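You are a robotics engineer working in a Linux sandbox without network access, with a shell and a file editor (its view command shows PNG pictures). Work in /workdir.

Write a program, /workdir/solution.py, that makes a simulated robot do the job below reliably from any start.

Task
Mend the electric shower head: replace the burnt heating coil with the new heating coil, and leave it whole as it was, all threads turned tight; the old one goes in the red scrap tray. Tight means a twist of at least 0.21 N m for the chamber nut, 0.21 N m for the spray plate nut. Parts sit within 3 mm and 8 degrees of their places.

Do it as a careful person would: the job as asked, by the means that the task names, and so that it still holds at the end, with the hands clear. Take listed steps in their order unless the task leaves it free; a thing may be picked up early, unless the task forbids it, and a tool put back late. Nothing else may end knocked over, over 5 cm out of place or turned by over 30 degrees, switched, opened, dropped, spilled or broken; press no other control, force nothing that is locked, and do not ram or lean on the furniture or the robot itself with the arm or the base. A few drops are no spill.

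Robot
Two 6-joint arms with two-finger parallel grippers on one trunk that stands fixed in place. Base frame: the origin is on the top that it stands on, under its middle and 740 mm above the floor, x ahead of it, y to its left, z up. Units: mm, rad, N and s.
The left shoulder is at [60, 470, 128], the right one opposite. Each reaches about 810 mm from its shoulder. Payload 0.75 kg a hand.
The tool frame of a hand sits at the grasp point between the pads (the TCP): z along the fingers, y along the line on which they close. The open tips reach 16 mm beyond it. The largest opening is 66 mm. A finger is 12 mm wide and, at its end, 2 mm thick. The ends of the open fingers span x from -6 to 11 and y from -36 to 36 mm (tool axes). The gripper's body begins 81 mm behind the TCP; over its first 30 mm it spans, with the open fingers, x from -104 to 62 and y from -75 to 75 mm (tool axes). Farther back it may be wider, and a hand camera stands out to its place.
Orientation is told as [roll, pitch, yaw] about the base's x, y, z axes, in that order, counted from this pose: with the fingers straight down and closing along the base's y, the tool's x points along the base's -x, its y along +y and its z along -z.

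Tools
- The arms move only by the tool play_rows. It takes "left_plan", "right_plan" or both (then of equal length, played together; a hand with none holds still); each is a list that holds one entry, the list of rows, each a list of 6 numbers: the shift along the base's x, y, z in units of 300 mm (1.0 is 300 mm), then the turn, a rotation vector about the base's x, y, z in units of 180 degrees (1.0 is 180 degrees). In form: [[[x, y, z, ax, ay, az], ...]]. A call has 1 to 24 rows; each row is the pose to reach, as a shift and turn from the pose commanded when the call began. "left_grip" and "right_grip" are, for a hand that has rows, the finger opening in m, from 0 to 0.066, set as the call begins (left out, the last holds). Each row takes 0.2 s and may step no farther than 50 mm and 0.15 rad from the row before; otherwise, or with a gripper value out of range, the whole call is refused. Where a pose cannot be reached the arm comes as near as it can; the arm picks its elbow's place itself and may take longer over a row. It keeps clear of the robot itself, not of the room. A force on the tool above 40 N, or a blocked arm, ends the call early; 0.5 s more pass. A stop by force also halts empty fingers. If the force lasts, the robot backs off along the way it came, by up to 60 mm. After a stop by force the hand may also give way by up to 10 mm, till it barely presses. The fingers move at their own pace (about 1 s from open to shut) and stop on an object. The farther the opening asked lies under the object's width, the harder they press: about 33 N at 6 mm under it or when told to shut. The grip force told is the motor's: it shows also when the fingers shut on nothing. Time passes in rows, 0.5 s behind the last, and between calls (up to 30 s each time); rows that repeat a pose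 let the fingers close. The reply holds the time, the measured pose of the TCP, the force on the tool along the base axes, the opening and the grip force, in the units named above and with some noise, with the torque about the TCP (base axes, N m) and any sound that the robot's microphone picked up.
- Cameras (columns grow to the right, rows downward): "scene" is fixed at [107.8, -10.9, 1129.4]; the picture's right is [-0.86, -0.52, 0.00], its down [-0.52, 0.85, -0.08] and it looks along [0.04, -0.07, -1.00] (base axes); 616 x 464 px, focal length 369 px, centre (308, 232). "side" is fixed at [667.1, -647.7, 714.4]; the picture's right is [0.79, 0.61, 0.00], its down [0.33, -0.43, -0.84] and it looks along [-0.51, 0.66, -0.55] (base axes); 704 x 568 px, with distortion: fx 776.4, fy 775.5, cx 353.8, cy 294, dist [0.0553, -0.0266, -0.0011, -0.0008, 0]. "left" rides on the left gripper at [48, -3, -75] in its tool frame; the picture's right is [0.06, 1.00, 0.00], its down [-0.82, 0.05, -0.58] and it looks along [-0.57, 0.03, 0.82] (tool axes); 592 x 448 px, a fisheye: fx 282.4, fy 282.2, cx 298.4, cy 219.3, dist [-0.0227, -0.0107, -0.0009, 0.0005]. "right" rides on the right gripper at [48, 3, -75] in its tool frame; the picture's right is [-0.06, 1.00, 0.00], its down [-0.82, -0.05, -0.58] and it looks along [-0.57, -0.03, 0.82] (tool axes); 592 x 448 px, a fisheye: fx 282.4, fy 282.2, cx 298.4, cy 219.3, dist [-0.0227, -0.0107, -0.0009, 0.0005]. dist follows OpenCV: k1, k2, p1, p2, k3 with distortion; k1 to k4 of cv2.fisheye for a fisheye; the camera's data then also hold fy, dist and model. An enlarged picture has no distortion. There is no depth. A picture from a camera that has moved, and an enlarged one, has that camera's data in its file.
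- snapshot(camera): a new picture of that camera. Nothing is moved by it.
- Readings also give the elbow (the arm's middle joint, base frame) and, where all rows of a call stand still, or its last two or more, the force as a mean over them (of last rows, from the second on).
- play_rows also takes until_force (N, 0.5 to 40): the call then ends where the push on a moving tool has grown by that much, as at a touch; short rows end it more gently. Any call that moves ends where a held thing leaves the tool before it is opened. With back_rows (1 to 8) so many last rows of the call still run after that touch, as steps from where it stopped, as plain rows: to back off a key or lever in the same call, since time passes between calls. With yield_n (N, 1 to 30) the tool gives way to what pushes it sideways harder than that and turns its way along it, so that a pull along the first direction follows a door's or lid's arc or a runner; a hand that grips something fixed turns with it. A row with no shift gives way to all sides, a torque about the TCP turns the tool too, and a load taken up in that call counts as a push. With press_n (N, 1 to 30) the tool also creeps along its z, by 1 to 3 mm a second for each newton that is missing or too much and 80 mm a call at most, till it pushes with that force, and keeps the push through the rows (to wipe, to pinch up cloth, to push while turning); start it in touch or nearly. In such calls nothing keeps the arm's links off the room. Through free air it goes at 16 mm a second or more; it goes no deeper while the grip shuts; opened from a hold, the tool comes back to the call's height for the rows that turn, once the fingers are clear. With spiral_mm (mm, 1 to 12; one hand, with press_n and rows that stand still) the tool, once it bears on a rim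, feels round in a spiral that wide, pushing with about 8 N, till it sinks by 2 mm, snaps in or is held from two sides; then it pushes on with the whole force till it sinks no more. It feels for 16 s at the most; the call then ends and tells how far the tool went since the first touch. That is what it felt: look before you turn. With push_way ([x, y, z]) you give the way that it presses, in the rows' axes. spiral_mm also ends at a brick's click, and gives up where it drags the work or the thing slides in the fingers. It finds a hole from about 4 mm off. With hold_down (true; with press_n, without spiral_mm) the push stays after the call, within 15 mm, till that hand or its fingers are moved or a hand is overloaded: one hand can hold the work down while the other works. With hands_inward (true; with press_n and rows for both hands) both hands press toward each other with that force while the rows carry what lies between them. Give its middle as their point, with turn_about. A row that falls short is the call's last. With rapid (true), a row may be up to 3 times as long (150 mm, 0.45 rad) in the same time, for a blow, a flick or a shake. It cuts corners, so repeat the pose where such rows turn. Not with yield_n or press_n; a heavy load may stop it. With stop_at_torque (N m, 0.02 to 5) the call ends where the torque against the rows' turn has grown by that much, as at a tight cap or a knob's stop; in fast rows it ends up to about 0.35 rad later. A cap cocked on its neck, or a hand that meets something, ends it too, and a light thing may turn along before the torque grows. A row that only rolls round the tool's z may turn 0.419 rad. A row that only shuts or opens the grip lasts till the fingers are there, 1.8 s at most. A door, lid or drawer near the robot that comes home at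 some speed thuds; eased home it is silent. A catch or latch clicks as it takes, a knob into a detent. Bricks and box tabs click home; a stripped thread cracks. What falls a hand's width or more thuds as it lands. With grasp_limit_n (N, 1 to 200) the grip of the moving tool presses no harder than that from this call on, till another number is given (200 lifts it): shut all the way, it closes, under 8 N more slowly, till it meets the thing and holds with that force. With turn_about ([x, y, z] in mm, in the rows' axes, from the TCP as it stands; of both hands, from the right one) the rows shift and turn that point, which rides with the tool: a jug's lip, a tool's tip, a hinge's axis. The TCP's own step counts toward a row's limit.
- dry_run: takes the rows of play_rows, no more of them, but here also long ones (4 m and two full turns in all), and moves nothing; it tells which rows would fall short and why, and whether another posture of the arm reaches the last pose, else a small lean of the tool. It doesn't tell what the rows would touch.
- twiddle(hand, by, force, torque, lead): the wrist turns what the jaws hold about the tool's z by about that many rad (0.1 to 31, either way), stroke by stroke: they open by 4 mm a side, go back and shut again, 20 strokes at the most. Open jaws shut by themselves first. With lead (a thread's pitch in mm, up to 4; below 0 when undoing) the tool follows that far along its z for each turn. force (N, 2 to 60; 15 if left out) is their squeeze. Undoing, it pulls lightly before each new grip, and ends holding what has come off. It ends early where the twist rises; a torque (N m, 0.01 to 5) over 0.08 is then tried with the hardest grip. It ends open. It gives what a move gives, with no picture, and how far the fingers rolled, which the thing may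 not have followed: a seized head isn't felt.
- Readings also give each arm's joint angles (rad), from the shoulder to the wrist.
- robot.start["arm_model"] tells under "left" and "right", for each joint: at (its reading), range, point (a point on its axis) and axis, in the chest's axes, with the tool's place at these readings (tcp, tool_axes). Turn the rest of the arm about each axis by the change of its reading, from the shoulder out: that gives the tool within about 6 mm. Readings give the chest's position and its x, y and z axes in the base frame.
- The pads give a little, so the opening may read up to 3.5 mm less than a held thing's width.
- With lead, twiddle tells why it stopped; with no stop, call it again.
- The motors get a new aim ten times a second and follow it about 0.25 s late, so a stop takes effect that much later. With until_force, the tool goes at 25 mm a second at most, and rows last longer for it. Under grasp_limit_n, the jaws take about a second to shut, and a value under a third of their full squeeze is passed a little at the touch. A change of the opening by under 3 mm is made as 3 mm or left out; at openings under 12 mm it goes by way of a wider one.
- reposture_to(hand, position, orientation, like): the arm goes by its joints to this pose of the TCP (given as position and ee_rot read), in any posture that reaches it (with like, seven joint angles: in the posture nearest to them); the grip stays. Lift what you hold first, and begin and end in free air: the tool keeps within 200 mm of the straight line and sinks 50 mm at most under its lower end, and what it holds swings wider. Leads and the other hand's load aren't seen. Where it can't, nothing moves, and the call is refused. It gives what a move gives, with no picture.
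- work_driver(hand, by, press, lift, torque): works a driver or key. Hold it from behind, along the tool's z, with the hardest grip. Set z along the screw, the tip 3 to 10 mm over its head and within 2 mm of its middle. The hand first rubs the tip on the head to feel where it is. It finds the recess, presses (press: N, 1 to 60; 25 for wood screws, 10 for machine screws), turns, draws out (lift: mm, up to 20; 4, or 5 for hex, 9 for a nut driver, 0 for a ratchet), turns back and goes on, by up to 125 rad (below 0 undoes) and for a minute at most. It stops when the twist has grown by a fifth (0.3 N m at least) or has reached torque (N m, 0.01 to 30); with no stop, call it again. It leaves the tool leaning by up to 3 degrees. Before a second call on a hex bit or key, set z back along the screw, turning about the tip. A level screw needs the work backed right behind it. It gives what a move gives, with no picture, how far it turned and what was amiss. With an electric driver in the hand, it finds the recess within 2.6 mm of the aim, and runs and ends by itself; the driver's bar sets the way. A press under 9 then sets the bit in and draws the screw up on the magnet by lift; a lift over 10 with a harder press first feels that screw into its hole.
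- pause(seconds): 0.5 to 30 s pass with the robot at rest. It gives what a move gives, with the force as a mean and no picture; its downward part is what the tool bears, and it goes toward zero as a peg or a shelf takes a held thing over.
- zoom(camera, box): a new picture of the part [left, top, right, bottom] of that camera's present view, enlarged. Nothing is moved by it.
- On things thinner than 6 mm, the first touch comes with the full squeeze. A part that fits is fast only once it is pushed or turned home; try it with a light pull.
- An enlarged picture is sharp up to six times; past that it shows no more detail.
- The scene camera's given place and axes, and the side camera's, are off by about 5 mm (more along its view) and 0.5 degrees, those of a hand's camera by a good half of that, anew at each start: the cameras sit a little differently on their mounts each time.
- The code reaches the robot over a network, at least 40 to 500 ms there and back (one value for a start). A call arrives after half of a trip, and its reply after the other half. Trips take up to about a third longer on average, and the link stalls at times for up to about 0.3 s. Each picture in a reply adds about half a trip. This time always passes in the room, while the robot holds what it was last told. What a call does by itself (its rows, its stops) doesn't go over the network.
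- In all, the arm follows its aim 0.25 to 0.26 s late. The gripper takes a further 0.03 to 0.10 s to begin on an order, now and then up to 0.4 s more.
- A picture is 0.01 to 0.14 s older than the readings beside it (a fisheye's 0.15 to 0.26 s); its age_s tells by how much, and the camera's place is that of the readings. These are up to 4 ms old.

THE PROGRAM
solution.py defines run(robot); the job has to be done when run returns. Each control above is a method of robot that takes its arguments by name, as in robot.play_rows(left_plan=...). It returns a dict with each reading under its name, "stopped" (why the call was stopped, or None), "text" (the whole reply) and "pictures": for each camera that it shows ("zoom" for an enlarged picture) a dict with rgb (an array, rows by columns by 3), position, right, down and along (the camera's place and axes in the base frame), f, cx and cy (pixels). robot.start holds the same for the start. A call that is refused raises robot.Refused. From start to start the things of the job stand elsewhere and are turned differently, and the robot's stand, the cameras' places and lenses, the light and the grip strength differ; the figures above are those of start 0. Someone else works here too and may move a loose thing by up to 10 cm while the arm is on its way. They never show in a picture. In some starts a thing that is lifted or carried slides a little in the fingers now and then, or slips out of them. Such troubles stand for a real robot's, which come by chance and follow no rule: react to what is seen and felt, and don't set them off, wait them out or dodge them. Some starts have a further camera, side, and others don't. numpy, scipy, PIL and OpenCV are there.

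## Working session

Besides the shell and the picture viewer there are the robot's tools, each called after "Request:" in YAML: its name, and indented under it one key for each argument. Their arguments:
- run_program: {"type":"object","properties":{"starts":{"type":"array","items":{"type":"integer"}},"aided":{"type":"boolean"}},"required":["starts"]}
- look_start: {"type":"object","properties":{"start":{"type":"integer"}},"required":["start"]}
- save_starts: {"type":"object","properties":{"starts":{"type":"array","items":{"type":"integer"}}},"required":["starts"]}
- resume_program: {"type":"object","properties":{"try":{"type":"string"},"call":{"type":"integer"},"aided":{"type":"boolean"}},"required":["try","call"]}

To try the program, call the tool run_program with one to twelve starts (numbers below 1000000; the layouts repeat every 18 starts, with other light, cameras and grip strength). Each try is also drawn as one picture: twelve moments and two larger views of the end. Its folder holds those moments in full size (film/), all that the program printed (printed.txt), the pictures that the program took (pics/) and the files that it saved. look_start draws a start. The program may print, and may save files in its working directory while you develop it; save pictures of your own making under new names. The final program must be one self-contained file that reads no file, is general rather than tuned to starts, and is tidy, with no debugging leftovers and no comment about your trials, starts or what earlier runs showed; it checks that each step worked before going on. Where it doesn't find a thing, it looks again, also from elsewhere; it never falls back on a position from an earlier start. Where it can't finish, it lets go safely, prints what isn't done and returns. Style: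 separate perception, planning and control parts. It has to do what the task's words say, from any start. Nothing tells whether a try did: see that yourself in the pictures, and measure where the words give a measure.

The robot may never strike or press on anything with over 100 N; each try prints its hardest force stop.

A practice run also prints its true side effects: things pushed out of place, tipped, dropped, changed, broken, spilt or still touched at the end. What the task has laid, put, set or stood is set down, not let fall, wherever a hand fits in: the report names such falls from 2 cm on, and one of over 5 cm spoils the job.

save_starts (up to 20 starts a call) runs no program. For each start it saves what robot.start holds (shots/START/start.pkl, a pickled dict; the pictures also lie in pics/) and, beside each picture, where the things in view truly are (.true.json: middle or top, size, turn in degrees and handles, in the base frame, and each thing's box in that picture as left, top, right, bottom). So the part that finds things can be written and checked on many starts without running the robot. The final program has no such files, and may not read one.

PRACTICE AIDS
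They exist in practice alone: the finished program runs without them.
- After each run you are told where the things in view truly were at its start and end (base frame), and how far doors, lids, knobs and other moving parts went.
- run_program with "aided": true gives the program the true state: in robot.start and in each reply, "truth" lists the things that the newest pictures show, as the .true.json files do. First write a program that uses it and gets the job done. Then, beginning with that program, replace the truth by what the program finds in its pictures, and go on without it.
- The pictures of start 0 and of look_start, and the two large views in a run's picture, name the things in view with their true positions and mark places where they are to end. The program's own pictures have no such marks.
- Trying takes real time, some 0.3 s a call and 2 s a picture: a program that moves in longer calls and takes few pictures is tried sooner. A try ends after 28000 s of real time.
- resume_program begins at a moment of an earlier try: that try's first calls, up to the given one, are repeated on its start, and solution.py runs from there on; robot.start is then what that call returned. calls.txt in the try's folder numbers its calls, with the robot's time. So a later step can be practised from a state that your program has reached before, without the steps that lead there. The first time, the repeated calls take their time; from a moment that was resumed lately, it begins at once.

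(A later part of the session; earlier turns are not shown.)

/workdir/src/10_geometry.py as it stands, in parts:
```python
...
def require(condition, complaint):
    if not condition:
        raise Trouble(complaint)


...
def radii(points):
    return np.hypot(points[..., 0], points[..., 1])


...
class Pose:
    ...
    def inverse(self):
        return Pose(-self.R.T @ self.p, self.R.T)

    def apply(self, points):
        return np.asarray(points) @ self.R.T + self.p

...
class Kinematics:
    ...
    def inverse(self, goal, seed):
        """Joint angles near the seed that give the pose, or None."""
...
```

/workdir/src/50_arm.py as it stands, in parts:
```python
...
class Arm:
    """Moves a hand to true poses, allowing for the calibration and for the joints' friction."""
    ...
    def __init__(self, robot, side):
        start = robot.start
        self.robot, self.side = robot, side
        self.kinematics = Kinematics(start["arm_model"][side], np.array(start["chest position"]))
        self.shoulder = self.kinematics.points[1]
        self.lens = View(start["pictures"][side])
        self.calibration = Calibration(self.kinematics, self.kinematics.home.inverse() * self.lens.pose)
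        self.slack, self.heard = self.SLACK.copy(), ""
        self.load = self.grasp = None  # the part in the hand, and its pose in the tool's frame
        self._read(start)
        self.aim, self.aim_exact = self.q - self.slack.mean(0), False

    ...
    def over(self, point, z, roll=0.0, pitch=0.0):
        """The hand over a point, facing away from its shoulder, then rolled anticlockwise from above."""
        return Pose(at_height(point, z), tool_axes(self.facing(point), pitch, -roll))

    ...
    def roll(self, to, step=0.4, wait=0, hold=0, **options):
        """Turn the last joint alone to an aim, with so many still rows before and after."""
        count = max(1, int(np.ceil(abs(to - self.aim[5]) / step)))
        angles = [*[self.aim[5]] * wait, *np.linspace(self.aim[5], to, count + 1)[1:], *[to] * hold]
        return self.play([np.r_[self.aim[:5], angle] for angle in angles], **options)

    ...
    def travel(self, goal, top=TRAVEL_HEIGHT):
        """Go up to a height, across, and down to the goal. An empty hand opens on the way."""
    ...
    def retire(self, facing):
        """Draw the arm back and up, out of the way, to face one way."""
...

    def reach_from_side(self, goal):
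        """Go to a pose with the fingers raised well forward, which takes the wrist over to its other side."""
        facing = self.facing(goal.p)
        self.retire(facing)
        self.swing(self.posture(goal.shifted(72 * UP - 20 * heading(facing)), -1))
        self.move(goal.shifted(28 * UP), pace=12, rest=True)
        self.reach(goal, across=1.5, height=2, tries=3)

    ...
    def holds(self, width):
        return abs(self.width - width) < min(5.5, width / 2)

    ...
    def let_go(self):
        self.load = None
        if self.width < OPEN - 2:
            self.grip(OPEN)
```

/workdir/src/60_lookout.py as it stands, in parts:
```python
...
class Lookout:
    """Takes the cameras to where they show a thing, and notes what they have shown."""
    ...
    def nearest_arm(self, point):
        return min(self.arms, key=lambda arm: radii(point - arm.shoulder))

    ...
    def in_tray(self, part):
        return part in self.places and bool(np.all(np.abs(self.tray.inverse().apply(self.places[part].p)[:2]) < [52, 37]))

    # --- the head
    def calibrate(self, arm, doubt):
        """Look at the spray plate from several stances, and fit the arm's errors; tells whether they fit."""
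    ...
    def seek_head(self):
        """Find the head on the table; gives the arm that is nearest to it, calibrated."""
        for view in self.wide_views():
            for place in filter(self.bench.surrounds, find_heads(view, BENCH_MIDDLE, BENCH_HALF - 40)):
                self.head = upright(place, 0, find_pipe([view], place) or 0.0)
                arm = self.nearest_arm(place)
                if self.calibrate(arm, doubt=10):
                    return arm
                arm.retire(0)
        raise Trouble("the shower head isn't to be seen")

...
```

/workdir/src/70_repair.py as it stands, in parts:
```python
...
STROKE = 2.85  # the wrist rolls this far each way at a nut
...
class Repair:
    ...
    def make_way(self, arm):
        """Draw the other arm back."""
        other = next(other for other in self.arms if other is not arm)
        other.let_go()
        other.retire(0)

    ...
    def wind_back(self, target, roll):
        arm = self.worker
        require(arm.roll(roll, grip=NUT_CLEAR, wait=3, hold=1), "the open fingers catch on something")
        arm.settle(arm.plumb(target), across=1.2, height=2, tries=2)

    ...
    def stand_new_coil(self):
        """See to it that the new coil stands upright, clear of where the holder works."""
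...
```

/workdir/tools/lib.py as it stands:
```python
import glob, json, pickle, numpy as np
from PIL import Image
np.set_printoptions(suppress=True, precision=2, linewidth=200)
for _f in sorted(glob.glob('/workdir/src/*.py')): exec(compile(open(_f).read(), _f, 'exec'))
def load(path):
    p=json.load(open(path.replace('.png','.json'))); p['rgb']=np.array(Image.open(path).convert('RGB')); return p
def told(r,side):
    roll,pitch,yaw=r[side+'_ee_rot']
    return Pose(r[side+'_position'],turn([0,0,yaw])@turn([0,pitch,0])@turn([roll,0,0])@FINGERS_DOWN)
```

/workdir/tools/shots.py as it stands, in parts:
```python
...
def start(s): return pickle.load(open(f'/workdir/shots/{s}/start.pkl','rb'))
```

```bash
cd /workdir && cat src/70_repair.py
```

```text
# =============================================================================
# Control: the repair
# =============================================================================

STROKE = 2.85  # the wrist rolls this far each way at a nut
NUT_CLEAR = 44.0  # the opening at which it rolls back
TIGHT = 0.29  # N m beyond the wrist's own friction; the task asks for 0.21
PECKS = (np.zeros(3), *circle(1.9, 0, 6), *circle(3.4, 0, 6) @ turn(UP * np.pi / 6))
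ATTEMPTS = 4


class Repair:
    """One arm, the holder, steadies the head by its pipe and changes the coils; the worker handles the covers."""

    def __init__(self, robot):
        self.arms = [Arm(robot, side) for side in ("left", "right")]
        self.seen = Lookout(robot, self.arms)
        self.worker, self.holder = self.arms
        self.porter = None  # the arm that is nearest to where the head belongs
        self.home = self.site = None
        self.coil_loose = False

    def steps(self):
        """Each step first looks how things stand, so that it can be begun again."""
        steps = [("find the shower head and the scrap tray", self.find_things),
                 ("bring the head to where both hands reach it", self.set_up),
                 ("stand the new coil ready", self.stand_new_coil)]
        steps += [(f"take off the {part.name}", partial(self.remove, part)) for part in COVERS]
        steps += [("put the burnt coil in the scrap tray", self.scrap_old_coil), ("fit the new coil", self.fit_new_coil)]
        for part in reversed(COVERS):
            steps.append((f"put the {part.name} back", partial(self.refit, part)))
            if part.thread:
                steps.append((f"tighten the {part.name}", partial(self.screw_down, part)))
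        return [*steps, ("put the head back in its place", self.finish)]

    def carry_out(self, steps):
        for index, (task, step) in enumerate(steps):
            if not any(self.attempt(task, step) for _ in range(ATTEMPTS)):
                print("Not done:", "; ".join(task for task, _ in steps[index:]))
                return
        print("The shower head is mended.")

    def attempt(self, task, step):
        try:
            step()
            return True
        except Trouble as trouble:
            print(f"While trying to {task}: {trouble}")
        for arm in sorted(self.arms, key=lambda arm: arm.pitch):
            with suppress(Trouble):
                self.unload(arm)
            with suppress(Trouble):
                arm.let_go()
                arm.retire(0)
        return False

    # --- carrying parts

    def unload(self, arm):
        """Set down whatever a hand still carries, or note where it was lost."""
        part = arm.load
        if part and arm.holds(part.width):
            with suppress(Trouble):
                self.set_down(arm, self.spot_for(arm, part))
        if arm.load:
            self.seen.places[part] = upright(arm.pose.p, part.height)
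            if arm.holds(part.width):
                arm.lower(part.height + part.hold)

    def spot_for(self, arm, part, near=None):
        near = (self.site.p + arm.shoulder) / 2 if near is None else near
        obstacles = [*self.seen.obstacles(part), *holder_lane(self.site), (self.seen.head.p, 95)]
        with suppress(Trouble):
            return self.seen.bench.free_spot(arm, part.radius, near, obstacles)
        for _ in self.seen.hand_views(arm):
            pass
        return self.seen.bench.free_spot(arm, part.radius, near, obstacles)

    def set_down(self, arm, spot):
        part = arm.load
        goal = arm.over(spot, spot[2] + part.height + part.hold - 1.5)
        arm.travel(goal.shifted(18 * UP), passing_height(part))
        arm.check_load()
        arm.move(goal, pace=4, rest=True, touching=True)
        self.seen.places[part] = upright(spot, spot[2] + part.height)
        arm.let_go()

    def comes_free(self, arm):
        """Lift the held part a little. If the head comes along, set it down again and let go."""
        start, landmark = arm.pose, PLATE if arm.load is PLATE_NUT else BODY
        arm.move(start.shifted(18 * UP), pace=4, rest=True, touching=True)
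        arm.check_load()
        found = find_part(arm.look(), landmark, upright(self.seen.head.p, landmark.top), 10)
        if found and found.p[2] < landmark.top + 5 and arm.pose.p[2] > start.p[2] + 8:
            return True
        arm.move(start, pace=4, rest=True, touching=True)
        arm.let_go()
        return False

    def draw_off(self, arm):
        """Draw the held part up and off the stud."""
        arm.rise(passing_height(arm.load), pace=8)
        arm.check_load()

    def thread_on(self, arm):
        """Feel the held part onto the stud, slide it down to its seat or its thread, and let go."""
        part, stud = arm.load, self.seen.head.p
        arm.travel(arm.over(stud, passing_height(part)), passing_height(part))
        arm.check_load()
        held = arm.sight(part, arm.pose * arm.grasp, 7, 4, 0.01)
        require(held, f"the {part.name} isn't to be seen in the hand")
        mouth = arm.pose.inverse().apply(held.apply(-part.mouth * UP))
        axes = turn_onto(held.axis, UP) @ arm.pose.R if part.holes else arm.over(stud, 0).R

        def mouth_at(point, z):
            return Pose(at_height(point, z) - axes @ mouth, axes)

        def depth_under(level):
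            return level - arm.pose.apply(mouth)[2]

        def enters(point, level):
            arm.move(mouth_at(point, level + 9), pace=6, rest=True)
            arm.settle(mouth_at(point, level + 3.5), across=0.5, height=1.5, tries=3, point=mouth)
            arm.nudge(mouth_at(point, level - 7), mouth, touching=True)
            if 1.2 < depth_under(level) < 3.8:
                arm.bear_down(9)
            return depth_under(level) >= 3.8

        seat = part.top - part.mouth + part.thread
        for level in (STUD_TIP, STUD_STEP):
            if seat < level:
                require(any(enters(stud + offset, level) for offset in PECKS), f"the {part.name} won't go on the stud")
        if not part.thread:
            arm.move(mouth_at(stud, seat - 2), pace=5, rest=True, touching=True)
            require(depth_under(seat) > -12, f"the {part.name} sticks on the stud")
        self.seen.places.pop(part, None)
        arm.let_go()

    # --- the head as a whole

    def make_way(self, arm):
        """Draw the other arm back."""
        other = next(other for other in self.arms if other is not arm)
        other.let_go()
        other.retire(0)

    def carry_head(self, arm, goal):
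        """Lift the head by its top nut, or else by its stud, and set it down at the goal."""
        if PLATE_NUT in self.seen.places:
            self.seen.sight_stud(arm)
            tops = [part.top for part in COVERS if part not in self.seen.places]
            top, width = at_height(self.seen.head.p, max([104.5, *tops]) + 17.5), STUD_WIDTH
        else:
            nut = self.seen.sight_on_stud(arm, PLATE_NUT)
            require(nut and nut.p[2] < PLATE_NUT.top + 3, "the head has no handle to carry it by")
            top, width = at_height(nut.p, PLATE_NUT.top + PLATE_NUT.hold), PLATE_NUT.width
        way = plan_carry(arm, upright(top, 0, self.seen.head.yaw), goal, top[2])
        arm.move(Pose(at_height(top, SIGHT_HEIGHT), way[0].R), rest=True)
        arm.reach(way[0])
        arm.clasp(width)
        try:
            arm.move(way[0].shifted(11 * UP), pace=4, rest=True)
            arm.move(*(pose.shifted(11 * UP) for pose in way[1:]), pace=9, rest=True)
            arm.settle(way[-1].shifted(11 * UP), across=1.5, height=3, tries=2)
        finally:
            self.seen.head = upright(arm.pose.p, 0, self.seen.head.yaw + arm.pose.yaw - way[0].yaw)
            if arm.holds(width):
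                arm.move(arm.plumb(at_height(arm.pose.p, top[2] - 1)), pace=3, rest=True, touching=True)
            arm.let_go()

    def bring_head(self, arm, goal, slack):
        """See to it that the head stands within some mm of a goal, and its pipe's end too."""
        self.make_way(arm)
        for carried in range(4):
            self.seen.sight_head(arm)
            head = self.seen.head
            if max(radii(head.p - goal.p), 130 * abs(wrap(head.yaw - goal.yaw))) < slack * (1 + carried / 2):
                return
            require(carried < 3, "the head won't stand where it should")
            self.carry_head(arm, goal)

    def hold_pipe(self):
        arm = self.holder
        if not (arm.pitch > 0.9 and arm.holds(2 * PIPE_RADIUS)):
            self.bring_head(arm, self.site, 20)
            arm.reach_from_side(pipe_grip(arm, self.seen.head))
            arm.clasp(2 * PIPE_RADIUS)

    # --- nuts

    def centre_on(self, nut, place, roll):
        """Roll to where the strokes begin, and go down round a nut; gives the TCP's place for the work."""
        arm = self.worker
        arm.roll(roll, hold=2)
        from_behind = arm.sight(nut, place, 5, 4) or place
        target = at_height((place.p + from_behind.p) / 2, nut.top + nut.hold)
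        arm.reach(arm.plumb(target), across=0.6)
        return target

    def wind_back(self, target, roll):
        arm = self.worker
        require(arm.roll(roll, grip=NUT_CLEAR, wait=3, hold=1), "the open fingers catch on something")
        arm.settle(arm.plumb(target), across=1.2, height=2, tries=2)

    def unscrew(self, nut, place, strokes):
        """Undo a nut by so many strokes, and take hold of it."""
        arm = self.worker
        target = self.centre_on(nut, place, -STROKE)
        arm.clasp(nut.width)
        arm.roll(0.5 - STROKE, step=0.05)
        for _ in range(strokes):
            require(arm.roll(STROKE, grip=0, wait=4) and arm.holds(nut.width), f"the {nut.name} can't be turned")
            self.wind_back(target, -STROKE if _ < strokes - 1 else 0)
        arm.take(nut, upright(target, nut.top + nut.thread), arm.plumb(target + nut.thread * UP))

    def turns_tight(self, nut, target):
        """Turn a nut on by small steps; tells whether the twist has reached its mark."""
        arm = self.worker
        arm.grip(NUT_CLEAR)
        self.wind_back(target, 1.5)

        def twist_after_step():
            arm.roll(arm.aim[5] - 0.05, hold=1)
            return -arm.twist

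        friction = np.median([twist_after_step() for _ in range(4)])
        arm.clasp(nut.width)
        twists, tight = [0.0], False
        while not tight and len(twists) < 30:
            twists.append(twist_after_step() - friction)
            tight = np.mean(twists[-2:]) > TIGHT or np.sum(twists[-8:]) / 8 > TIGHT - 0.04
        arm.roll(arm.q[5])
        return tight

    def screw_down(self, nut):
        arm = self.worker
        self.hold_pipe()
        place = self.put_on(arm, nut)
        target = self.centre_on(nut, place, STROKE)
        for stroke in range(12):
            arm.clasp(nut.width)
            if stroke < 2:
                arm.bear_down(5)
            far_from_seat = place.p[2] - nut.top - stroke * STROKE / np.pi > 3
            if not arm.roll(-STROKE, step=0.4 if far_from_seat else 0.24, stop_at_torque=0.1):
                if self.turns_tight(nut, target):
                    break
            self.wind_back(target, STROKE)
        else:
            raise Trouble(f"the {nut.name} doesn't come tight")
        arm.let_go()
        place = self.seen.sight_on_stud(arm, nut)
        require(place and place.p[2] < nut.top + 3, f"the {nut.name} isn't down on its seat")

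    # --- coils

    def stand_new_coil(self):
        """See to it that the new coil stands upright, clear of where the holder works."""
        for _ in range(6):
            arm = self.seen.examine_new_coil()
            coil = self.seen.places[NEW_COIL]
            if coil.tilt < 0.1 and all(radii(coil.p - point) > size + 35 for point, size in holder_lane(self.site)):
                return arm
            take, put = plan_coil_move(arm, coil, self.spot_for(arm, NEW_COIL, coil.apply([0, 0, -20])))
            arm.move(Pose(take.p - 55 * take.axis, take.R), pace=15, rest=True)
            arm.take(NEW_COIL, coil, take)
            arm.rise(take.p[2] + 45, pace=8)
            arm.move(*plan_arc(arm.shoulder, arm.pose, put.shifted(50 * UP)), pace=12)
            arm.move(put.shifted(14 * UP), pace=10, rest=True)
            arm.check_load()
            arm.move(put.shifted(-UP), pace=4, rest=True, touching=True)
            self.seen.places[NEW_COIL] = put * arm.grasp
            arm.let_go()
            arm.move(Pose(put.p - 60 * put.axis, put.R), pace=10)
        raise Trouble("the new coil won't stand")

    def pull_old_coil(self):
        """The worker holds the head down by its stud while the holder pulls the coil off its contacts."""
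        worker, holder = self.worker, self.holder
        self.hold_pipe()
        self.seen.sight_stud(worker)
        worker.reach_from_side(stud_grip(worker, self.seen.head))
        worker.clasp(STUD_WIDTH)
        holder.let_go()
        facing = holder.facing(self.seen.head.p)
        holder.retire(facing)
        holder.travel(holder.over(self.seen.head.p - 45 * heading(facing), 117, pitch=np.radians(30)), 137)
        coil = holder.sight(OLD_COIL, upright(self.seen.head.p, OLD_COIL.top), 10)
        require(coil, "the burnt coil isn't to be seen")
        holder.reach(holder.over(coil.p, OLD_COIL.top - 3, pitch=np.radians(30)), across=1, height=1.5)
        holder.clasp(OLD_COIL.width)
        worker_start, holder_start, height, holder.heard = worker.q, holder.q, holder.pose.p[2], ""
        for force in (6, *range(9, 26, 2)):
            if not (worker.bear_down(force + 1, worker_start) and holder.bear_down(-force, holder_start)):
                break
            self.coil_loose = "pop" in holder.heard or holder.pose.p[2] > height + 3
            if self.coil_loose:
                break
        holder.bear_down(0, holder_start)
        worker.bear_down(0, worker_start)
        for arm in (holder, worker):
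            arm.let_go()
            arm.retire(arm.facing(self.seen.head.p))
        require(self.coil_loose, "the burnt coil won't come loose")

    def scrap_old_coil(self):
        arm = self.holder
        if not self.coil_loose:
            self.pull_old_coil()
        self.make_way(arm)
        coil = self.seen.locate(arm, OLD_COIL)
        if self.seen.in_tray(OLD_COIL):
            return
        arm.take(OLD_COIL, coil)
        if OLD_COIL not in self.seen.places:
            self.coil_loose = self.comes_free(arm)
            require(self.coil_loose, "the burnt coil is still fast")
        self.draw_off(arm)
        self.seen.seek_tray(self.seen.views_round(arm, self.seen.tray.p))
        self.set_down(arm, at_height(self.seen.tray.p, TRAY_FLOOR))
        self.seen.locate(arm, OLD_COIL)
        require(self.seen.in_tray(OLD_COIL), "the burnt coil isn't in the tray")

    def fit_new_coil(self):
        arm = self.holder
        if NEW_COIL in self.seen.places:
            arm = self.stand_new_coil()
        self.make_way(arm)
        arm.heard = ""
        coil = self.put_on(arm, NEW_COIL)
        touch = max(coil.p[2] - 1, NEW_COIL.top + 1) + 15
        arm.move(arm.over(coil.p, touch + 12), pace=10, rest=True)
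        arm.grip(19)
        arm.reach(arm.over(coil.p, touch + 3), across=1, height=1.5)
        start = arm.q
        for force in (8, 12, 15, 18, 20, 22, 24):
            if not arm.bear_down(force, start) or "snap" in arm.heard:
                break
        arm.bear_down(0, start)
        arm.let_go()
        if "snap" not in arm.heard:
            arm.take(NEW_COIL, self.put_on(arm, NEW_COIL))
            require(not self.comes_free(arm), "the new coil hasn't snapped home")

    # --- the steps

    def find_things(self):
        self.seen.seek_tray(self.seen.wide_views())
        self.holder = self.seen.nearest_arm(self.seen.tray.p)
        self.worker = next(arm for arm in self.arms if arm is not self.holder)
        self.porter = self.seen.seek_head()
        self.seen.sight_head(self.porter)
        self.home, self.site = self.seen.head, work_site(self.seen.head, self.holder)

    def set_up(self):
        self.bring_head(self.porter, self.site, 15)
        other = next(arm for arm in self.arms if arm is not self.porter)
        self.make_way(other)
        require(self.seen.calibrate(other, doubt=3), "the pictures of the spray plate don't agree")

    def remove(self, part):
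        arm = self.worker
        self.hold_pipe()
        place = self.seen.locate(arm, part)
        if part in self.seen.places:
            return
        if part.thread:
            self.unscrew(part, place, int(np.ceil((part.thread + 0.6) * np.pi / STROKE)))
        else:
            arm.take(part, place)
        require(part.holes or self.comes_free(arm), f"the {part.name} doesn't come off")
        self.draw_off(arm)
        self.set_down(arm, self.spot_for(arm, part))
        self.seen.locate(arm, part)
        require(part in self.seen.places, f"the {part.name} is still on the stud")

    def put_on(self, arm, part):
        """See to it that a part sits on the stud, at its seat or on its thread; gives its pose."""
        for _ in range(3):
            if part in self.seen.places:
                self.seen.sight_stud(arm)
            place = self.seen.locate(arm, part)
            if part not in self.seen.places and place.p[2] < part.top + part.thread + 3.5:
                return place
            arm.take(part, place)
            arm.rise(arm.pose.p[2] + 20, pace=6)
            self.thread_on(arm)
        raise Trouble(f"the {part.name} won't go down to its seat")

    def refit(self, part):
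        self.hold_pipe()
        self.put_on(self.worker, part)

    def finish(self):
        self.worker.retire(0)
        self.holder.let_go()
        self.holder.retire(0)
        self.bring_head(self.porter, self.home, 10)
        self.porter.retire(0)


def run(robot):
    repair = Repair(robot)
    repair.carry_out(repair.steps())
```

```bash
cd /workdir && cat build.sh; cat exp/dev.py; ls old/exp_024 old/src_024; cat tools/tr.sh; cat tools/data.py; ls runs
```

```text
#!/bin/bash
# usage: build.sh experiment.py [state.pkl]
cd /workdir; cat src/*.py exp/dev.py exp/common.py exp/flow.py "$1" > solution.py
if [ -n "$2" ]; then python3 -c "
import sys,zlib,base64
print('STATE_B64 = %r' % base64.b64encode(zlib.compress(open('$2','rb').read())).decode())" >> solution.py; fi
python3 -c "import ast;ast.parse(open('solution.py').read())"


# ---- development logging
import pickle as _pk, time as _time, traceback as _tb, os as _os, io as _io, base64 as _b64, zlib as _zl
np.set_printoptions(suppress=True, precision=2, linewidth=220)
STATE_B64 = None
VIEWS = {}; TAG = ['']
_look = Arm.look
def _logged_look(self, box=None):
    v = _look(self, box)
    VIEWS[REC.n] = dict(tag=TAG[0], side=self.side, zoom=box is not None, pose=(v.pose.p, v.pose.R), tool=(v.tool.p, v.tool.R), opening=v.opening,
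                        truth={k: t for k, t in REC.truth.items() if t['n'] == REC.n})
    return v
Arm.look = _logged_look
class _Rec:
    def __init__(s, robot):
        s._r = robot; s.start = robot.start; s.Refused = robot.Refused; s.log = []; s.n = 0; s.f = open('trace.txt', 'w'); s.truth = {}; s.t = robot.start.get('time_s', 0)
        s._truth(robot.start)
    def _truth(s, r):
        for t in r.get('truth') or []: s.truth[t['name']] = dict(t, n=s.n)
    def say(s, *a):
        print(f'[{s.n} {s.t:.0f}s]', *[round(x, 3) if isinstance(x, float) else x for x in a], file=s.f, flush=True)
    def __getattr__(s, name):
        if name.startswith('__'): raise AttributeError(name)
        def f(**kw):
            try:
                r = getattr(s._r, name)(**kw)
            except s.Refused as e:
                s.say('  <%s> REFUSED' % name, str(e)[:300]); raise
            s.n += 1; s._truth(r); s.t = r.get('time_s', s.t)
            pics = {k: {a: b for a, b in p.items() if a != 'rgb'} for k, p in r.get('pictures', {}).items()}
            s.log.append((s.n, name, kw, {**{k: v for k, v in r.items() if k != 'pictures'}, 'pictures': pics}))
            x = [l for l in r['text'].split('\n') if l and not l.startswith(('left_', 'right_', 'chest', 'time_s', 'left joints', 'right joints', 'taken', 'stops so far')) and 'it has an f' not in l]
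            if x or r['stopped']: s.say('  <%s>' % name, r['stopped'] or '', x)
            return r
        return f
    def dump(s):
        _pk.dump(VIEWS, open('views.pkl', 'wb'))
        _pk.dump(dict(log=s.log, start={k: v for k, v in s.start.items() if k != 'pictures'}), open('log.pkl', 'wb'))
class _P(_pk.Pickler):
    def persistent_id(s, o):
        if o is REC: return 'REC'
        if isinstance(o, type) and globals().get(o.__name__) is o and o.__module__ == Pose.__module__: return 'cls:' + o.__name__
        if isinstance(o, np.ndarray) and o.size > 150000: return 'none'
class _U(_pk.Unpickler):
    def persistent_load(s, i):
        return REC if i == 'REC' else None if i == 'none' else globals()[i[4:]]
def stash(label, obj):
    with open(f'state_{REC.n:04d}_{label}.pkl', 'wb') as f: _P(f).dump((REC.n, REC.truth, obj))
    say('== stash', label)
def restore():
    REC.n, truth, obj = _U(_io.BytesIO(_zl.decompress(_b64.b64decode(STATE_B64)))).load()
    REC.truth = {**truth, **REC.truth}
    return obj
def run(robot):
    global say, REC
    REC = _Rec(robot); say = REC.say
    try:
        experiment(REC)
    except Exception:
        say(_tb.format_exc()[-700:]); print(_tb.format_exc().strip().split('\n')[-1])
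    finally:
        REC.dump()
old/exp_024:
base.py
common.py
dev.py
e1.py
e10.py
e11.py
e12.py
e13.py
e14.py
e2.py
e3.py
e4.py
e5.py
e6.py
e7.py
e8.py
e9.py
flow.py

old/src_024:
10_geometry.py
20_holes.py
50_arm.py
#!/bin/bash
# tr.sh run from to [width]
awk -v a=$2 -v b=$3 '{n=substr($1,2)+0; if(n>=a&&n<=b)print}' /workdir/runs/$1/trace.txt | grep -v "> \\['stops so far[^']*'\\]$" | sed -E 's/ +/ /g; s/\[ /[/g; s/ \]/]/g; s/\(0 old\)//; s/; the commanded pose is now.*//; s/ \(the readings are.*//; s/([0-9])\.0([],) ])/\1\2/g; s/\.([0-9])[0-9]([] ])/.\1\2/g' | cut -c1-${4:-230}
exec(open('/workdir/tools/lib.py').read())
import os
def views(run, tag=None):
    """calibrated views of a run"""
    V=pickle.load(open(f'/workdir/runs/{run}/views.pkl','rb'))
    files=[f for f in sorted(glob.glob(f'/workdir/runs/{run}/pics/*.png'),key=lambda f:int(os.path.basename(f).split('_')[0])) if not os.path.basename(f).startswith('000_') and 'scene' not in f and 'side' not in f]
    assert len(files)==len(V),(run,len(files),len(V))
    out=[]
    for f,(n,d) in zip(files,sorted(V.items())):
        if tag and not any(d['tag'].startswith(t) for t in ([tag] if isinstance(tag,str) else tag)): continue
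        v=View(load(f)); v.pose=Pose(*d['pose']); v.tool=Pose(*d['tool']); v.opening=d['opening']; v.truth=d['truth']; v.tag=d['tag']; v.n=n; v.file=f; v.side=d['side']; v.zoom=d['zoom']; v.run=run
        out.append(v)
    return out
RUNS=[os.path.basename(os.path.dirname(f)) for f in sorted(glob.glob('/workdir/runs/*/views.pkl'))]
def sheet(ims,out,cols=4,w=400,labels=None):
    rows=(len(ims)+cols-1)//cols; hs=[int(i.shape[0]*w/i.shape[1]) for i in ims]; h=min(max(hs),w)
    M=np.zeros((rows*h,cols*w,3),np.uint8)
    for j,im in enumerate(ims):
        s=min(w/im.shape[1],h/im.shape[0]); im=cv2.resize(im if im.ndim==3 else np.dstack([im]*3),None,fx=s,fy=s,interpolation=cv2.INTER_AREA)[:h,:w].copy()
        if labels: cv2.putText(im,labels[j],(4,14),0,0.45,(255,0,255),1,cv2.LINE_AA)
        M[(j//cols)*h:(j//cols)*h+im.shape[0],(j%cols)*w:(j%cols)*w+im.shape[1]]=im
    Image.fromarray(M).save(out)
002_start2
003_start2
004_start2
004_start5
004_start9
005_start10
005_start12
005_start16
005_start2
005_start5
005_start9
006_start2
007_start2
008_start2
009_start2
010_start2
011_start2
012_start2
013_start2
014_start2
015_start0
015_start1
015_start10
015_start3
015_start4
015_start5
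015_start6
015_start7
015_start8
015_start9
016_start2
017_start2
018_start0
018_start2
018_start3
019_start3
020_start3
021_start0
021_start2
021_start3
022_start0
022_start2
023_start0
023_start2
023_start3
023_start4
023_start8
024_start0
024_start1
024_start3
024_start5
```

```bash
cd /workdir && cat exp/flow.py; cat tools/lib.py; cat tools/shots.py; ls runs/024_start3 | head -30; ls shots/0 shots/0/pics
```

```text
def tag(t): TAG[0]=t
def over(arm,p,z,roll=0.0,pitch=0.0): return Pose(at_height(p,z),tool_axes(arm.facing(p),pitch,-roll))
def T(name): return REC.truth[name]
def txy(name): return at_height(T(name)['centre'],0) if name in REC.truth else body()[0]
def body():
    t=T('shower head body'); b=np.radians(t['yaw']+90); return at_height(t['centre'],0)-23*heading(b), wrap(b)
def sb(): c,b=body(); t=T('shower head body'); return 'body %s %.0f tilt %s z %s (%d old)'%(c[:2].round(1),np.degrees(b),t['tilt'],t['foot_top_z'][0],REC.n-t['n'])
def unwind(arm):
    if abs(arm.aim[5])>1.2: arm.roll(0)
def ready(arm,toward=None,z=300):
    p=arm.pose.p; f=arm.facing(p); g=0 if toward is None else arm.facing(toward)
    if p[2]<200: arm.move(Pose(at_height(p,200),arm.pose.R),pace=15)
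    unwind(arm)
    arm.move(over(arm,arm.shoulder+240*heading(f),z),pace=35)
    q=arm.q.copy(); q[0]=g; arm.swing(q,rest=True)
def hover(arm,goal,top,**kw):
    p=arm.pose
    way=[Pose(at_height(p.p,max(top,p.p[2])),p.R),Pose(at_height(goal.p,max(top,goal.p[2])),goal.R)]
    if way[0].p[2]>p.p[2]+1: arm.move(way[0],pace=12)
    arm.move(way[1],pace=30)
    arm.move(goal,pace=12,rest=True,**kw)
def reach(arm,goal,pace=8,**kw):
    n=REC.n; ok0=arm.move(goal,pace=pace,rest=True); e0=arm.pose.p-goal.p; ok=arm.settle(goal,**kw)
    say('  reach',goal.p,e0,arm.pose.p-goal.p,ok0,ok,REC.n-n)
def relocate(M,c,b,site,b1):
    th=wrap(b1-b); r0=-th/2
    hover(M,over(M,c,165,r0),200); reach(M,over(M,c,135.5,r0),across=0.8,height=1.5); M.grip(0,200)
    p=M.pose; M.move(p.shifted(UP*10),pace=4,rest=True)
    a0,a1=bearing(c),bearing(site)
    way=[Pose(at_height((norm(c)+s*(norm(site)-norm(c)))*heading(a0+s*(a1-a0)),145),turn(UP*th*s)@p.R) for s in np.linspace(0,1,7)[1:]]
    M.move(*way,pace=9,rest=True); say('carried',*rd(M),sb())
    M.settle(way[-1],across=1.5,height=3,tries=2)
    M.move(way[-1].shifted(-UP*10.5),pace=3,rest=True,touching=True); M.grip(66)
    M.move(way[-1].shifted(UP*50),pace=10); unwind(M); M.play([M.aim]*3); tag('site'); M.look(); say('set',sb())
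def hold_pipe(P,c,b):
    R=tool_axes(b+np.pi,np.radians(60)); goal=Pose(at_height(c+96*heading(b),36),R)
    pre=goal.shifted(UP*70+25*heading(b)); q=P.posture(pre,-1)
    ok=P.swing(q); say('swung',ok,P.q,q)
    P.move(goal.shifted(UP*25),pace=12,rest=True); tag('pipe'); P.look()
    reach(P,goal,across=2,height=2,tries=3); P.grip(0,200); P.look(); say('pipe held',*rd(P),P.q,sb())
def leave_pipe(P,b,c):
    P.grip(66); P.move(P.pose.shifted(UP*70+25*heading(b)),pace=12)
    P.swing(P.posture(over(P,P.shoulder+240*heading(P.facing(c)),300),1),rest=True)
def undo(W,P,name,z,n):
    tag('nut '+name); c=txy(name)
    hover(W,over(W,c,168),200); W.look_at(at_height(c,z-8),60); c=txy(name)
    W.roll(-2.8); reach(W,over(W,c,z,-2.8),across=0.6,height=1.2)
    for k in range(n):
        W.grip(0,200); p0=W.pose.p
        if k==0:
            out=[]; q0=W.q[5]
            for d in [0.04]*6+[0.08]*5:
                W.roll(W.aim[5]+d); out.append('%.0f/%.2f/%.0f'%((W.aim-W.q)[5]*1000,W.twist,T('shower head body')['yaw']))
            say('breakaway',' '.join(out),W.width)
        ok=W.roll(2.8); say('stroke',ok,p0,*rd(W),T(name)['foot_top_z'][0],sb())
        if k==n-1: break
        W.grip(44); W.roll(-2.8,hold=2); W.settle(over(W,txy(name),z,-2.8),across=1.2,height=2,tries=2)
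    W.grip(44); W.roll(0,hold=2); W.settle(over(W,txy(name),z+6,0),across=0.7,height=1.2,tries=4)
def take_off(W,name,z,top,force,go=True):
    tag('on head '+name); c=txy(name)
    if go:
        hover(W,over(W,c,168),200); W.look_at(at_height(c,z-8),65); c=txy(name); reach(W,over(W,c,z),across=0.7,height=1.2)
    W.grip(0,force); p=W.pose; say('hold',name,*rd(W))
    W.move(p.shifted(UP*18),pace=4,rest=True); tag('lifted '+name); W.look(); say('lifted',sb(),t1(name))
    if T('shower head body')['foot_top_z'][0]>2 or T('shower head body')['tilt']>3:
        W.move(p,pace=4); raise Trouble('not free')
    W.move(Pose(at_height(p.p,top),p.R),pace=8,rest=True); tag('in hand '+name); W.look_at(W.pose.p-UP*12,45); say('up',sb(),t1(name))
def put_down(W,name,spot,z,top):
    hover(W,over(W,spot,z+16),top); W.move(over(W,spot,z-0.5),pace=4,rest=True,touching=True); say('put',*rd(W))
    W.grip(66); W.move(over(W,spot,z+50),pace=10,rest=True); tag('table '+name); W.look_at(at_height(spot,z-10),65); say(t1(name))
def pull_coil(W,P,c):
    tag('coil'); W.look_at(at_height(c,90),65); ready(W,c)
    u=heading(W.facing(c)); goal=Pose(at_height(c-6*u,117),tool_axes(W.facing(c),np.radians(82)))
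    ok=W.swing(W.posture(goal.shifted(UP*75-10*u),-1)); W.move(goal.shifted(UP*35),pace=12,rest=True); reach(W,goal,across=1.5,height=2,tries=3)
    tag('stud held'); W.grip(0,200); W.look(); say('stud held',*rd(W),W.q,sb())
    c=txy('burnt heating coil'); u=heading(P.facing(c)); goal=over(P,c,62,0,np.radians(30))
    pre=goal.shifted(-u*45+UP*55); ok=P.move(pre.shifted(UP*20),pace=25); P.move(pre,pace=10,rest=True); tag('coil pre'); P.look_at(at_height(c,60),55)
    reach(P,over(P,txy('burnt heating coil'),62,0,np.radians(30)),across=1,height=1.5); P.grip(0,200); say('coil held',*rd(P),P.q,sb())
    qw,qp,z0=W.q.copy(),P.q.copy(),P.pose.p[2]
    for F in (4,7,10,13,16,19,22,25,28):
        a=W.bear_down(F+4,qw); b=P.bear_down(-F,qp)
        say('pull',F,a,b,'W',W.pose.p,np.array(P.reply[W.side+'_force']),'P',P.pose.p,np.array(P.reply[P.side+'_force']),sb(),t1('burnt heating coil'))
        if not (a and b) or P.pose.p[2]-z0>9: break
    P.move(Pose(at_height(c,z0+18),goal.R),pace=5,touching=True); W.bear_down(0,qw); W.grip(66); say('relaxed',P.pose.p,W.pose.p,sb(),t1('burnt heating coil'))
    u=heading(W.facing(c)); W.move(W.pose.shifted(-u*40+UP*10),W.pose.shifted(-u*50+UP*80),pace=15)
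    W.swing(W.posture(over(W,W.shoulder+240*u,300),1),rest=True)
    P.move(Pose(at_height(txy('burnt heating coil'),185),goal.R),pace=7,rest=True); tag('in hand old'); P.look(); say('out',*rd(P),sb(),t1('burnt heating coil'))
def to_tray(P):
    t=txy('red scrap tray'); pitch=np.radians(25)
    hover(P,over(P,t,60,0,pitch),185); P.move(over(P,t,42,0,pitch),pace=4,rest=True,touching=True); say('tray',*rd(P),P.q)
    P.grip(66); P.move(over(P,t,120,0,pitch),pace=10,rest=True); tag('tray'); P.look(); say(t1('burnt heating coil'))
PARTS=[('spray plate nut',135.5,175,18,15),('spray plate',123.5,180,33,20),('spreader bowl',107.5,205,61,20),('chamber nut',91,170,18,15),('heating chamber',74,200,52,15)]

def pick(A,name,z,force,top,roll=0.0):
    c=txy(name); hover(A,over(A,c,z+45,roll),top); tag('table '+name); A.look_at(at_height(c,z-10),65); c=txy(name)
    reach(A,over(A,c,z,roll),across=0.6,height=1.0); A.grip(0,force); p=A.pose
    mouth=p.inverse().apply(at_height(txy(name),T(name)['foot_top_z'][0]))
    A.move(Pose(at_height(p.p,z+25),p.R),pace=8,rest=True); tag('in hand '+name); A.look_at(A.pose.p-UP*12,45); say('picked',name,A.width,mouth)
    return mouth
def at_mouth(A,mouth,p,R): return Pose(p-R@mouth,R)
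RING=[(0,0),(1,0),(-0.5,0.87),(-0.5,-0.87),(1,1.7),(-2,0),(1,-1.7),(2,0),(-1,1.7),(-1,-1.7)]
def enter(A,name,mouth,c,level,depth,R,first=()):
    for k,o in enumerate([*first,*RING]):
        p=c+[o[0],o[1],0]
        ok=A.settle(at_mouth(A,mouth,at_height(p,level+3),R),across=0.5,height=1.5,tries=4,point=mouth); m0=A.pose.apply(mouth)
        A.nudge(at_mouth(A,mouth,at_height(p,level-depth),R),mouth,touching=True); m=A.pose.apply(mouth)
        say('peck',o,ok,m0-c,m-c,t1(name),sb())
        if m[2]<level-depth/2: return True
        A.move(at_mouth(A,mouth,at_height(p,level+9),R),pace=5,rest=True)
    raise Trouble('no way in')
def put_on(A,name,mouth,home,roll=0.0,step=False,first=(),release=True):
    c=body()[0]; R=over(A,c,0,roll).R
    top=128+mouth[2]+22
    hover(A,at_mouth(A,mouth,at_height(c,140),R).shifted(0),top+5); tag('over '+name); A.look(); c=body()[0]
    enter(A,name,mouth,c,128,6,R,first)
    if step:
        A.move(at_mouth(A,mouth,at_height(c,92),R),pace=6,rest=True); say('at step',A.pose.apply(mouth)-c,t1(name))
        enter(A,name,mouth,c,83,6,R)
    ok=A.move(at_mouth(A,mouth,at_height(c,home-3),R),pace=5,rest=True,touching=True); say('down',ok,A.pose.apply(mouth)-c,*rd(A),t1(name),sb())
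    if release:
        A.grip(66); A.move(over(A,c,168,roll),pace=10,rest=True); tag('on head '+name); A.look_at(at_height(c,max(80,home+10)),65); say('on',t1(name),sb())
def do_up(W,name,z):
    for k in range(10):
        if k: W.grip(0,200)
        else: W.bear_down(5)
        p0=W.pose.p; ok=W.roll(-2.8,stop_at_torque=0.1); say('stroke',ok,p0,*rd(W),t1(name),sb())
        if not ok: break
        if k==0: W.bear_down(0)
        W.grip(44); W.roll(2.8,hold=2); W.settle(over(W,txy(name),z,2.8),across=1.2,height=2,tries=2)
    W.grip(44); W.roll(1,hold=2); W.settle(over(W,txy(name),z,1),across=1,height=1.5,tries=2); W.grip(0,200); out=[]; q0=W.q[5]
    for k in range(24):
        W.roll(W.aim[5]-0.05,hold=1); out.append('%.0f/%.0f/%.2f/%.0f/%.0f'%((W.q[5]-q0)*1000,(W.aim-W.q)[5]*1000,W.twist,T(name)['yaw'],T('shower head body')['yaw']))
        if abs(W.twist)>0.36: break
    say('tight',' '.join(out),t1(name),sb()); W.roll(W.q[5]); W.grip(50); W.move(over(W,txy(name),168,W.q[5]),pace=10,rest=True); unwind(W)
    tag('on head '+name); W.look_at(at_height(txy(name),z-8),65); say(t1(name),sb())
import glob, json, pickle, numpy as np
from PIL import Image
np.set_printoptions(suppress=True, precision=2, linewidth=200)
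for _f in sorted(glob.glob('/workdir/src/*.py')): exec(compile(open(_f).read(), _f, 'exec'))
def load(path):
    p=json.load(open(path.replace('.png','.json'))); p['rgb']=np.array(Image.open(path).convert('RGB')); return p
def told(r,side):
    roll,pitch,yaw=r[side+'_ee_rot']
    return Pose(r[side+'_position'],turn([0,0,yaw])@turn([0,pitch,0])@turn([roll,0,0])@FINGERS_DOWN)
import json,os
exec(open('/workdir/tools/lib.py').read())
def truth(s):
    T={}
    for f in glob.glob(f'/workdir/shots/{s}/pics/*.true.json'):
        d=json.load(open(f))
        for t in (d if isinstance(d,list) else d.get('things',d.get('truth',[]))): T[t['name']]=t
    return T
def start(s): return pickle.load(open(f'/workdir/shots/{s}/start.pkl','rb'))
calls.txt
film
film.png
log.pkl
pics
printed.txt
solution.py
state_0100_held.pkl
state_0183_off.pkl
state_0206_off.pkl
state_0224_off.pkl
state_0298_off.pkl
state_0319_off.pkl
state_0322_coil.pkl
state_0382_bare.pkl
state_0458_new.pkl
state_0483_on.pkl
state_0564_on.pkl
state_0588_on.pkl
state_0613_on.pkl
state_0739_on.pkl
trace.txt
views.pkl
shots/0:
pics
start.pkl

shots/0/pics:
000_left.json
000_left.png
000_left.true.json
000_right.json
000_right.png
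000_right.true.json
000_scene.json
000_scene.png
000_scene.true.json
000_side.json
000_side.png
000_side.true.json
```

View /workdir/start0/pics/000_side.png

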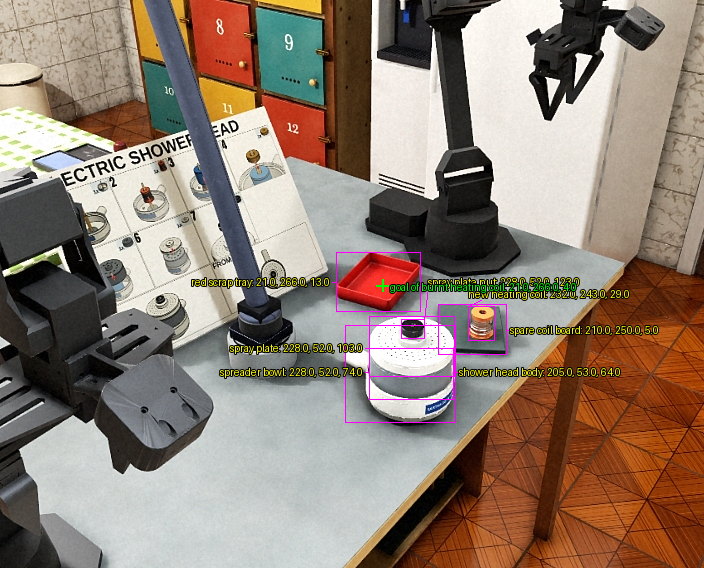

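```bash
cd /workdir && python3 - <<'E'
import re
def sub(f,a,b,n=1):
    s=open(f).read(); assert s.count(a)>=1,(f,a); 
    if n==1: assert s.count(a)==1,(f,a,s.count(a))
    open(f,'w').write(s.replace(a,b))
A,L,R='src/50_arm.py','src/60_lookout.py','src/70_repair.py'
sub(A,'''        self.load = self.grasp = None  # the part in the hand, and its pose in the tool's frame
''','''        self.load = self.grasp = None  # the part in the hand, and its pose in the tool's frame
        self.other = None
''')
sub(A,'''    def reach_from_side(self, goal):''','''    def make_room(self):
        """Have the other arm let go and draw back."""
        self.other.let_go()
        self.other.retire(0)

    def reach_from_side(self, goal):''')
sub(R,'''    def make_way(self, arm):
        """Draw the other arm back."""
        other = next(other for other in self.arms if other is not arm)
        other.let_go()
        other.retire(0)

''','')
sub(R,'self.make_way(arm)','arm.make_room()',0)
sub(R,'''        self.arms = [Arm(robot, side) for side in ("left", "right")]
        self.seen = Lookout(robot, self.arms)
        self.worker, self.holder = self.arms
''','''        self.arms = self.worker, self.holder = Arm(robot, "left"), Arm(robot, "right")
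        self.worker.other, self.holder.other = self.holder, self.worker
        self.seen = Lookout(robot, self.arms)
''')
sub(R,'''        self.worker = next(arm for arm in self.arms if arm is not self.holder)
''','''        self.worker = self.holder.other
''')
sub(R,'''        other = next(arm for arm in self.arms if arm is not self.porter)
        self.make_way(other)
        require(self.seen.calibrate(other, doubt=3), "the pictures of the spray plate don't agree")
''','''        self.porter.retire(0)
        require(self.seen.calibrate(self.porter.other, doubt=3), "the pictures of the spray plate don't agree")
''')
sub(R,'''        for _ in range(strokes):
            require(arm.roll(STROKE, grip=0, wait=4) and arm.holds(nut.width), f"the {nut.name} can't be turned")
            self.wind_back(target, -STROKE if _ < strokes - 1 else 0)
''','''        for next_roll in [-STROKE] * (strokes - 1) + [0]:
            require(arm.roll(STROKE, grip=0, wait=4) and arm.holds(nut.width), f"the {nut.name} can't be turned")
            self.wind_back(target, next_roll)
''')
sub(R,'''        steps += [("put the burnt coil in the scrap tray", self.scrap_old_coil), ("fit the new coil", self.fit_new_coil)]
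''','''        steps += [("put the burnt coil in the scrap tray", self.scrap_old_coil),
                  ("fit the new coil", self.fit_new_coil)]
''')
sub(R,'''        if NEW_COIL in self.seen.places:
            arm = self.stand_new_coil()
        arm.make_room()
''','''        if radii(self.seen.places.get(NEW_COIL, self.seen.head).p - self.seen.head.p) > BODY.radius:
            arm = self.stand_new_coil()
        arm.make_room()
''')
sub(L,'''        return part in self.places and bool(np.all(np.abs(self.tray.inverse().apply(self.places[part].p)[:2]) < [52, 37]))
''','''        return part in self.places and all(np.abs(self.tray.inverse().apply(self.places[part].p)[:2]) < [52, 37])
''')
sub(L,'''            arm = self.nearest_arm(place)
            arm.travel(arm.over(place, SIGHT''','''            arm = self.nearest_arm(place)
            arm.make_room()
            arm.travel(arm.over(place, SIGHT''')
E
awk 'length>120{print FILENAME": "FNR}' src/*.py
python3 - <<'E'
import pickle
s=pickle.load(open('/workdir/shots/0/start.pkl','rb'))
for k,v in s.items():
    if k=='pictures':
        for c,p in v.items(): print(c,{a:b for a,b in p.items() if a!='rgb'})
    elif k not in('text',): print(k,str(v)[:400])
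L=pickle.load(open('/workdir/runs/024_start3/log.pkl','rb'))['log']
for n,name,kw,r in L:
    if name=='zoom': print(kw,{k:v for k,v in r.items() if k!='truth'}); break
for n,name,kw,r in L:
    if r['stopped'] or r.get('heard'): print(n,name,r['stopped'],r.get('heard'))
print([ (t) for t in L[100][3]['truth']][:2] if 'truth' in L[100][3] else L[100][3].keys())
E
cat runs/024_start3/printed.txt | tail -20
```

```text
stopped None
time_s 0.0
left_position [248.4, 374.2, 342.8]
left_ee_rot [0.007, 0.009, -0.004]
left_force [-0.1, -0.2, -0.3]
left_ft_torque [-0.02, 0.03, -0.03]
left_width 66.0
left_gripper_force 0.2
left_joint angles [0.471, -0.405, 0.0, 1.581, -0.002, 1.976, 0.468]
left_elbow [4.3, 499.0, 426.7]
right_position [300.8, -469.4, 325.1]
right_ee_rot [0.0, 0.012, -0.002]
right_force [1.2, 0.2, 0.8]
right_ft_torque [-0.02, -0.01, 0.0]
right_width 66.0
right_gripper_force 0.0
right_joint angles [0.002, -0.333, 0.0, 1.587, 0.0, 1.902, 0.002]
right_elbow [18.0, -470.1, 431.0]
chest position [0.0, 0.0, 128.0]
chest axes [[1.0, 0.0, 0.0], [0.0, 1.0, 0.0], [0.0, 0.0, 1.0]]
scene {'position': array([ 107.8,  -10.9, 1129.4]), 'right': array([-0.8552, -0.5184,  0.    ]), 'down': array([-0.5166,  0.8522, -0.0829]), 'along': array([ 0.043 , -0.0709, -0.9966]), 'f': 369.3, 'cx': 308.0, 'cy': 232.0, 'age_s': 0.108}
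right {'position': array([ 254.4, -466.2,  401.3]), 'right': array([ 0.0607,  0.9981, -0.0014]), 'down': array([ 0.8234, -0.0493,  0.5654]), 'along': array([ 0.5643, -0.0355, -0.8248]), 'f': 282.4, 'cx': 298.4, 'cy': 219.3, 'fy': 282.2, 'dist': array([-0.0227, -0.0107, -0.0009,  0.0005]), 'model': 'fisheye', 'age_s': 0.237}
left {'position': array([201.8, 370.7, 418.7]), 'right': array([-0.0571,  0.9984,  0.0063]), 'down': array([0.8216, 0.0434, 0.5684]), 'along': array([ 0.5672,  0.0377, -0.8227]), 'f': 282.4, 'cx': 298.4, 'cy': 219.3, 'fy': 282.2, 'dist': array([-0.0227, -0.0107, -0.0009,  0.0005]), 'model': 'fisheye', 'age_s': 0.195}
side {'position': array([ 667.1, -647.7,  714.4]), 'right': array([0.7906, 0.6124, 0.    ]), 'down': array([ 0.3339, -0.431 , -0.8383]), 'along': array([-0.5133,  0.6627, -0.5452]), 'f': 776.4, 'cx': 353.8, 'cy': 294.0, 'fy': 775.5, 'dist': array([ 0.0553, -0.0266, -0.0011, -0.0008,  0.    ]), 'model': 'radial', 'age_s': 0.126}
arm_model {'left': {'at': [0.47194, -0.40457, 0.00017, 1.58092, -0.00157, 1.97659, 0.4674], 'range': [[-3.05433, 3.05433], [-1.81514, 1.22173], [0.0, 0.0], [0.03491, 3.10669], [-3.05433, 3.05433], [-1.8326, 2.19911], [-3.05433, 3.05433]], 'point': [[60.0, 470.0, -48.0], [60.0, 470.0, 0.0], [60.0, 470.0, 0.0], [3.6, 498.8, 299.3], [168.0, 414.9, 376.1], [250.3, 372.9, 414.5], [249.3, 373.6, 309.8]], 'axis': 
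{'camera': 'right', 'box': [221.76701411589718, 70.07731934017676, 380.81918108239495, 229.1294863066745]} {'stopped': None, 'text': '3.23 times; it has an f, cx and cy of its own', '3.23 times; it has an f, cx and cy of its own': '', 'pictures': {'zoom': {'position': array([  67.7, -341.6,  200.4]), 'right': array([-0.9875,  0.1541,  0.0319]), 'down': array([0.1458, 0.8199, 0.5535]), 'along': array([ 0.059 ,  0.5514, -0.8322]), 'f': 911.3, 'cx': 284.2, 'cy': 558.4, 'age_s': 0.189}}}
350 play_rows None pop
441 play_rows None snap
443 play_rows stopped in row 3 (right hand): the force on the tool passed its limit at 41 N (the readings are from after the stop); the commanded pose is now the measured one None
548 play_rows stopped in row 12 (left hand): the torque grew by the amount asked; the commanded pose is now the measured one None
721 play_rows stopped in row 14 (left hand): the torque grew by the amount asked; the commanded pose is now the measured one None
[{'name': 'shower head body', 'centre': [156.0, -13.0, 64.0], 'size': [120.0, 166.0, 128.0], 'yaw': 168.0, 'tilt': 0, 'foot_top_z': [0.0, 128.0]}, {'name': 'spreader bowl', 'centre': [161.0, 9.0, 74.0], 'size': [110.0, 110.0, 55.0], 'yaw': 168.0, 'tilt': 0, 'foot_top_z': [46.0, 101.0]}]
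```

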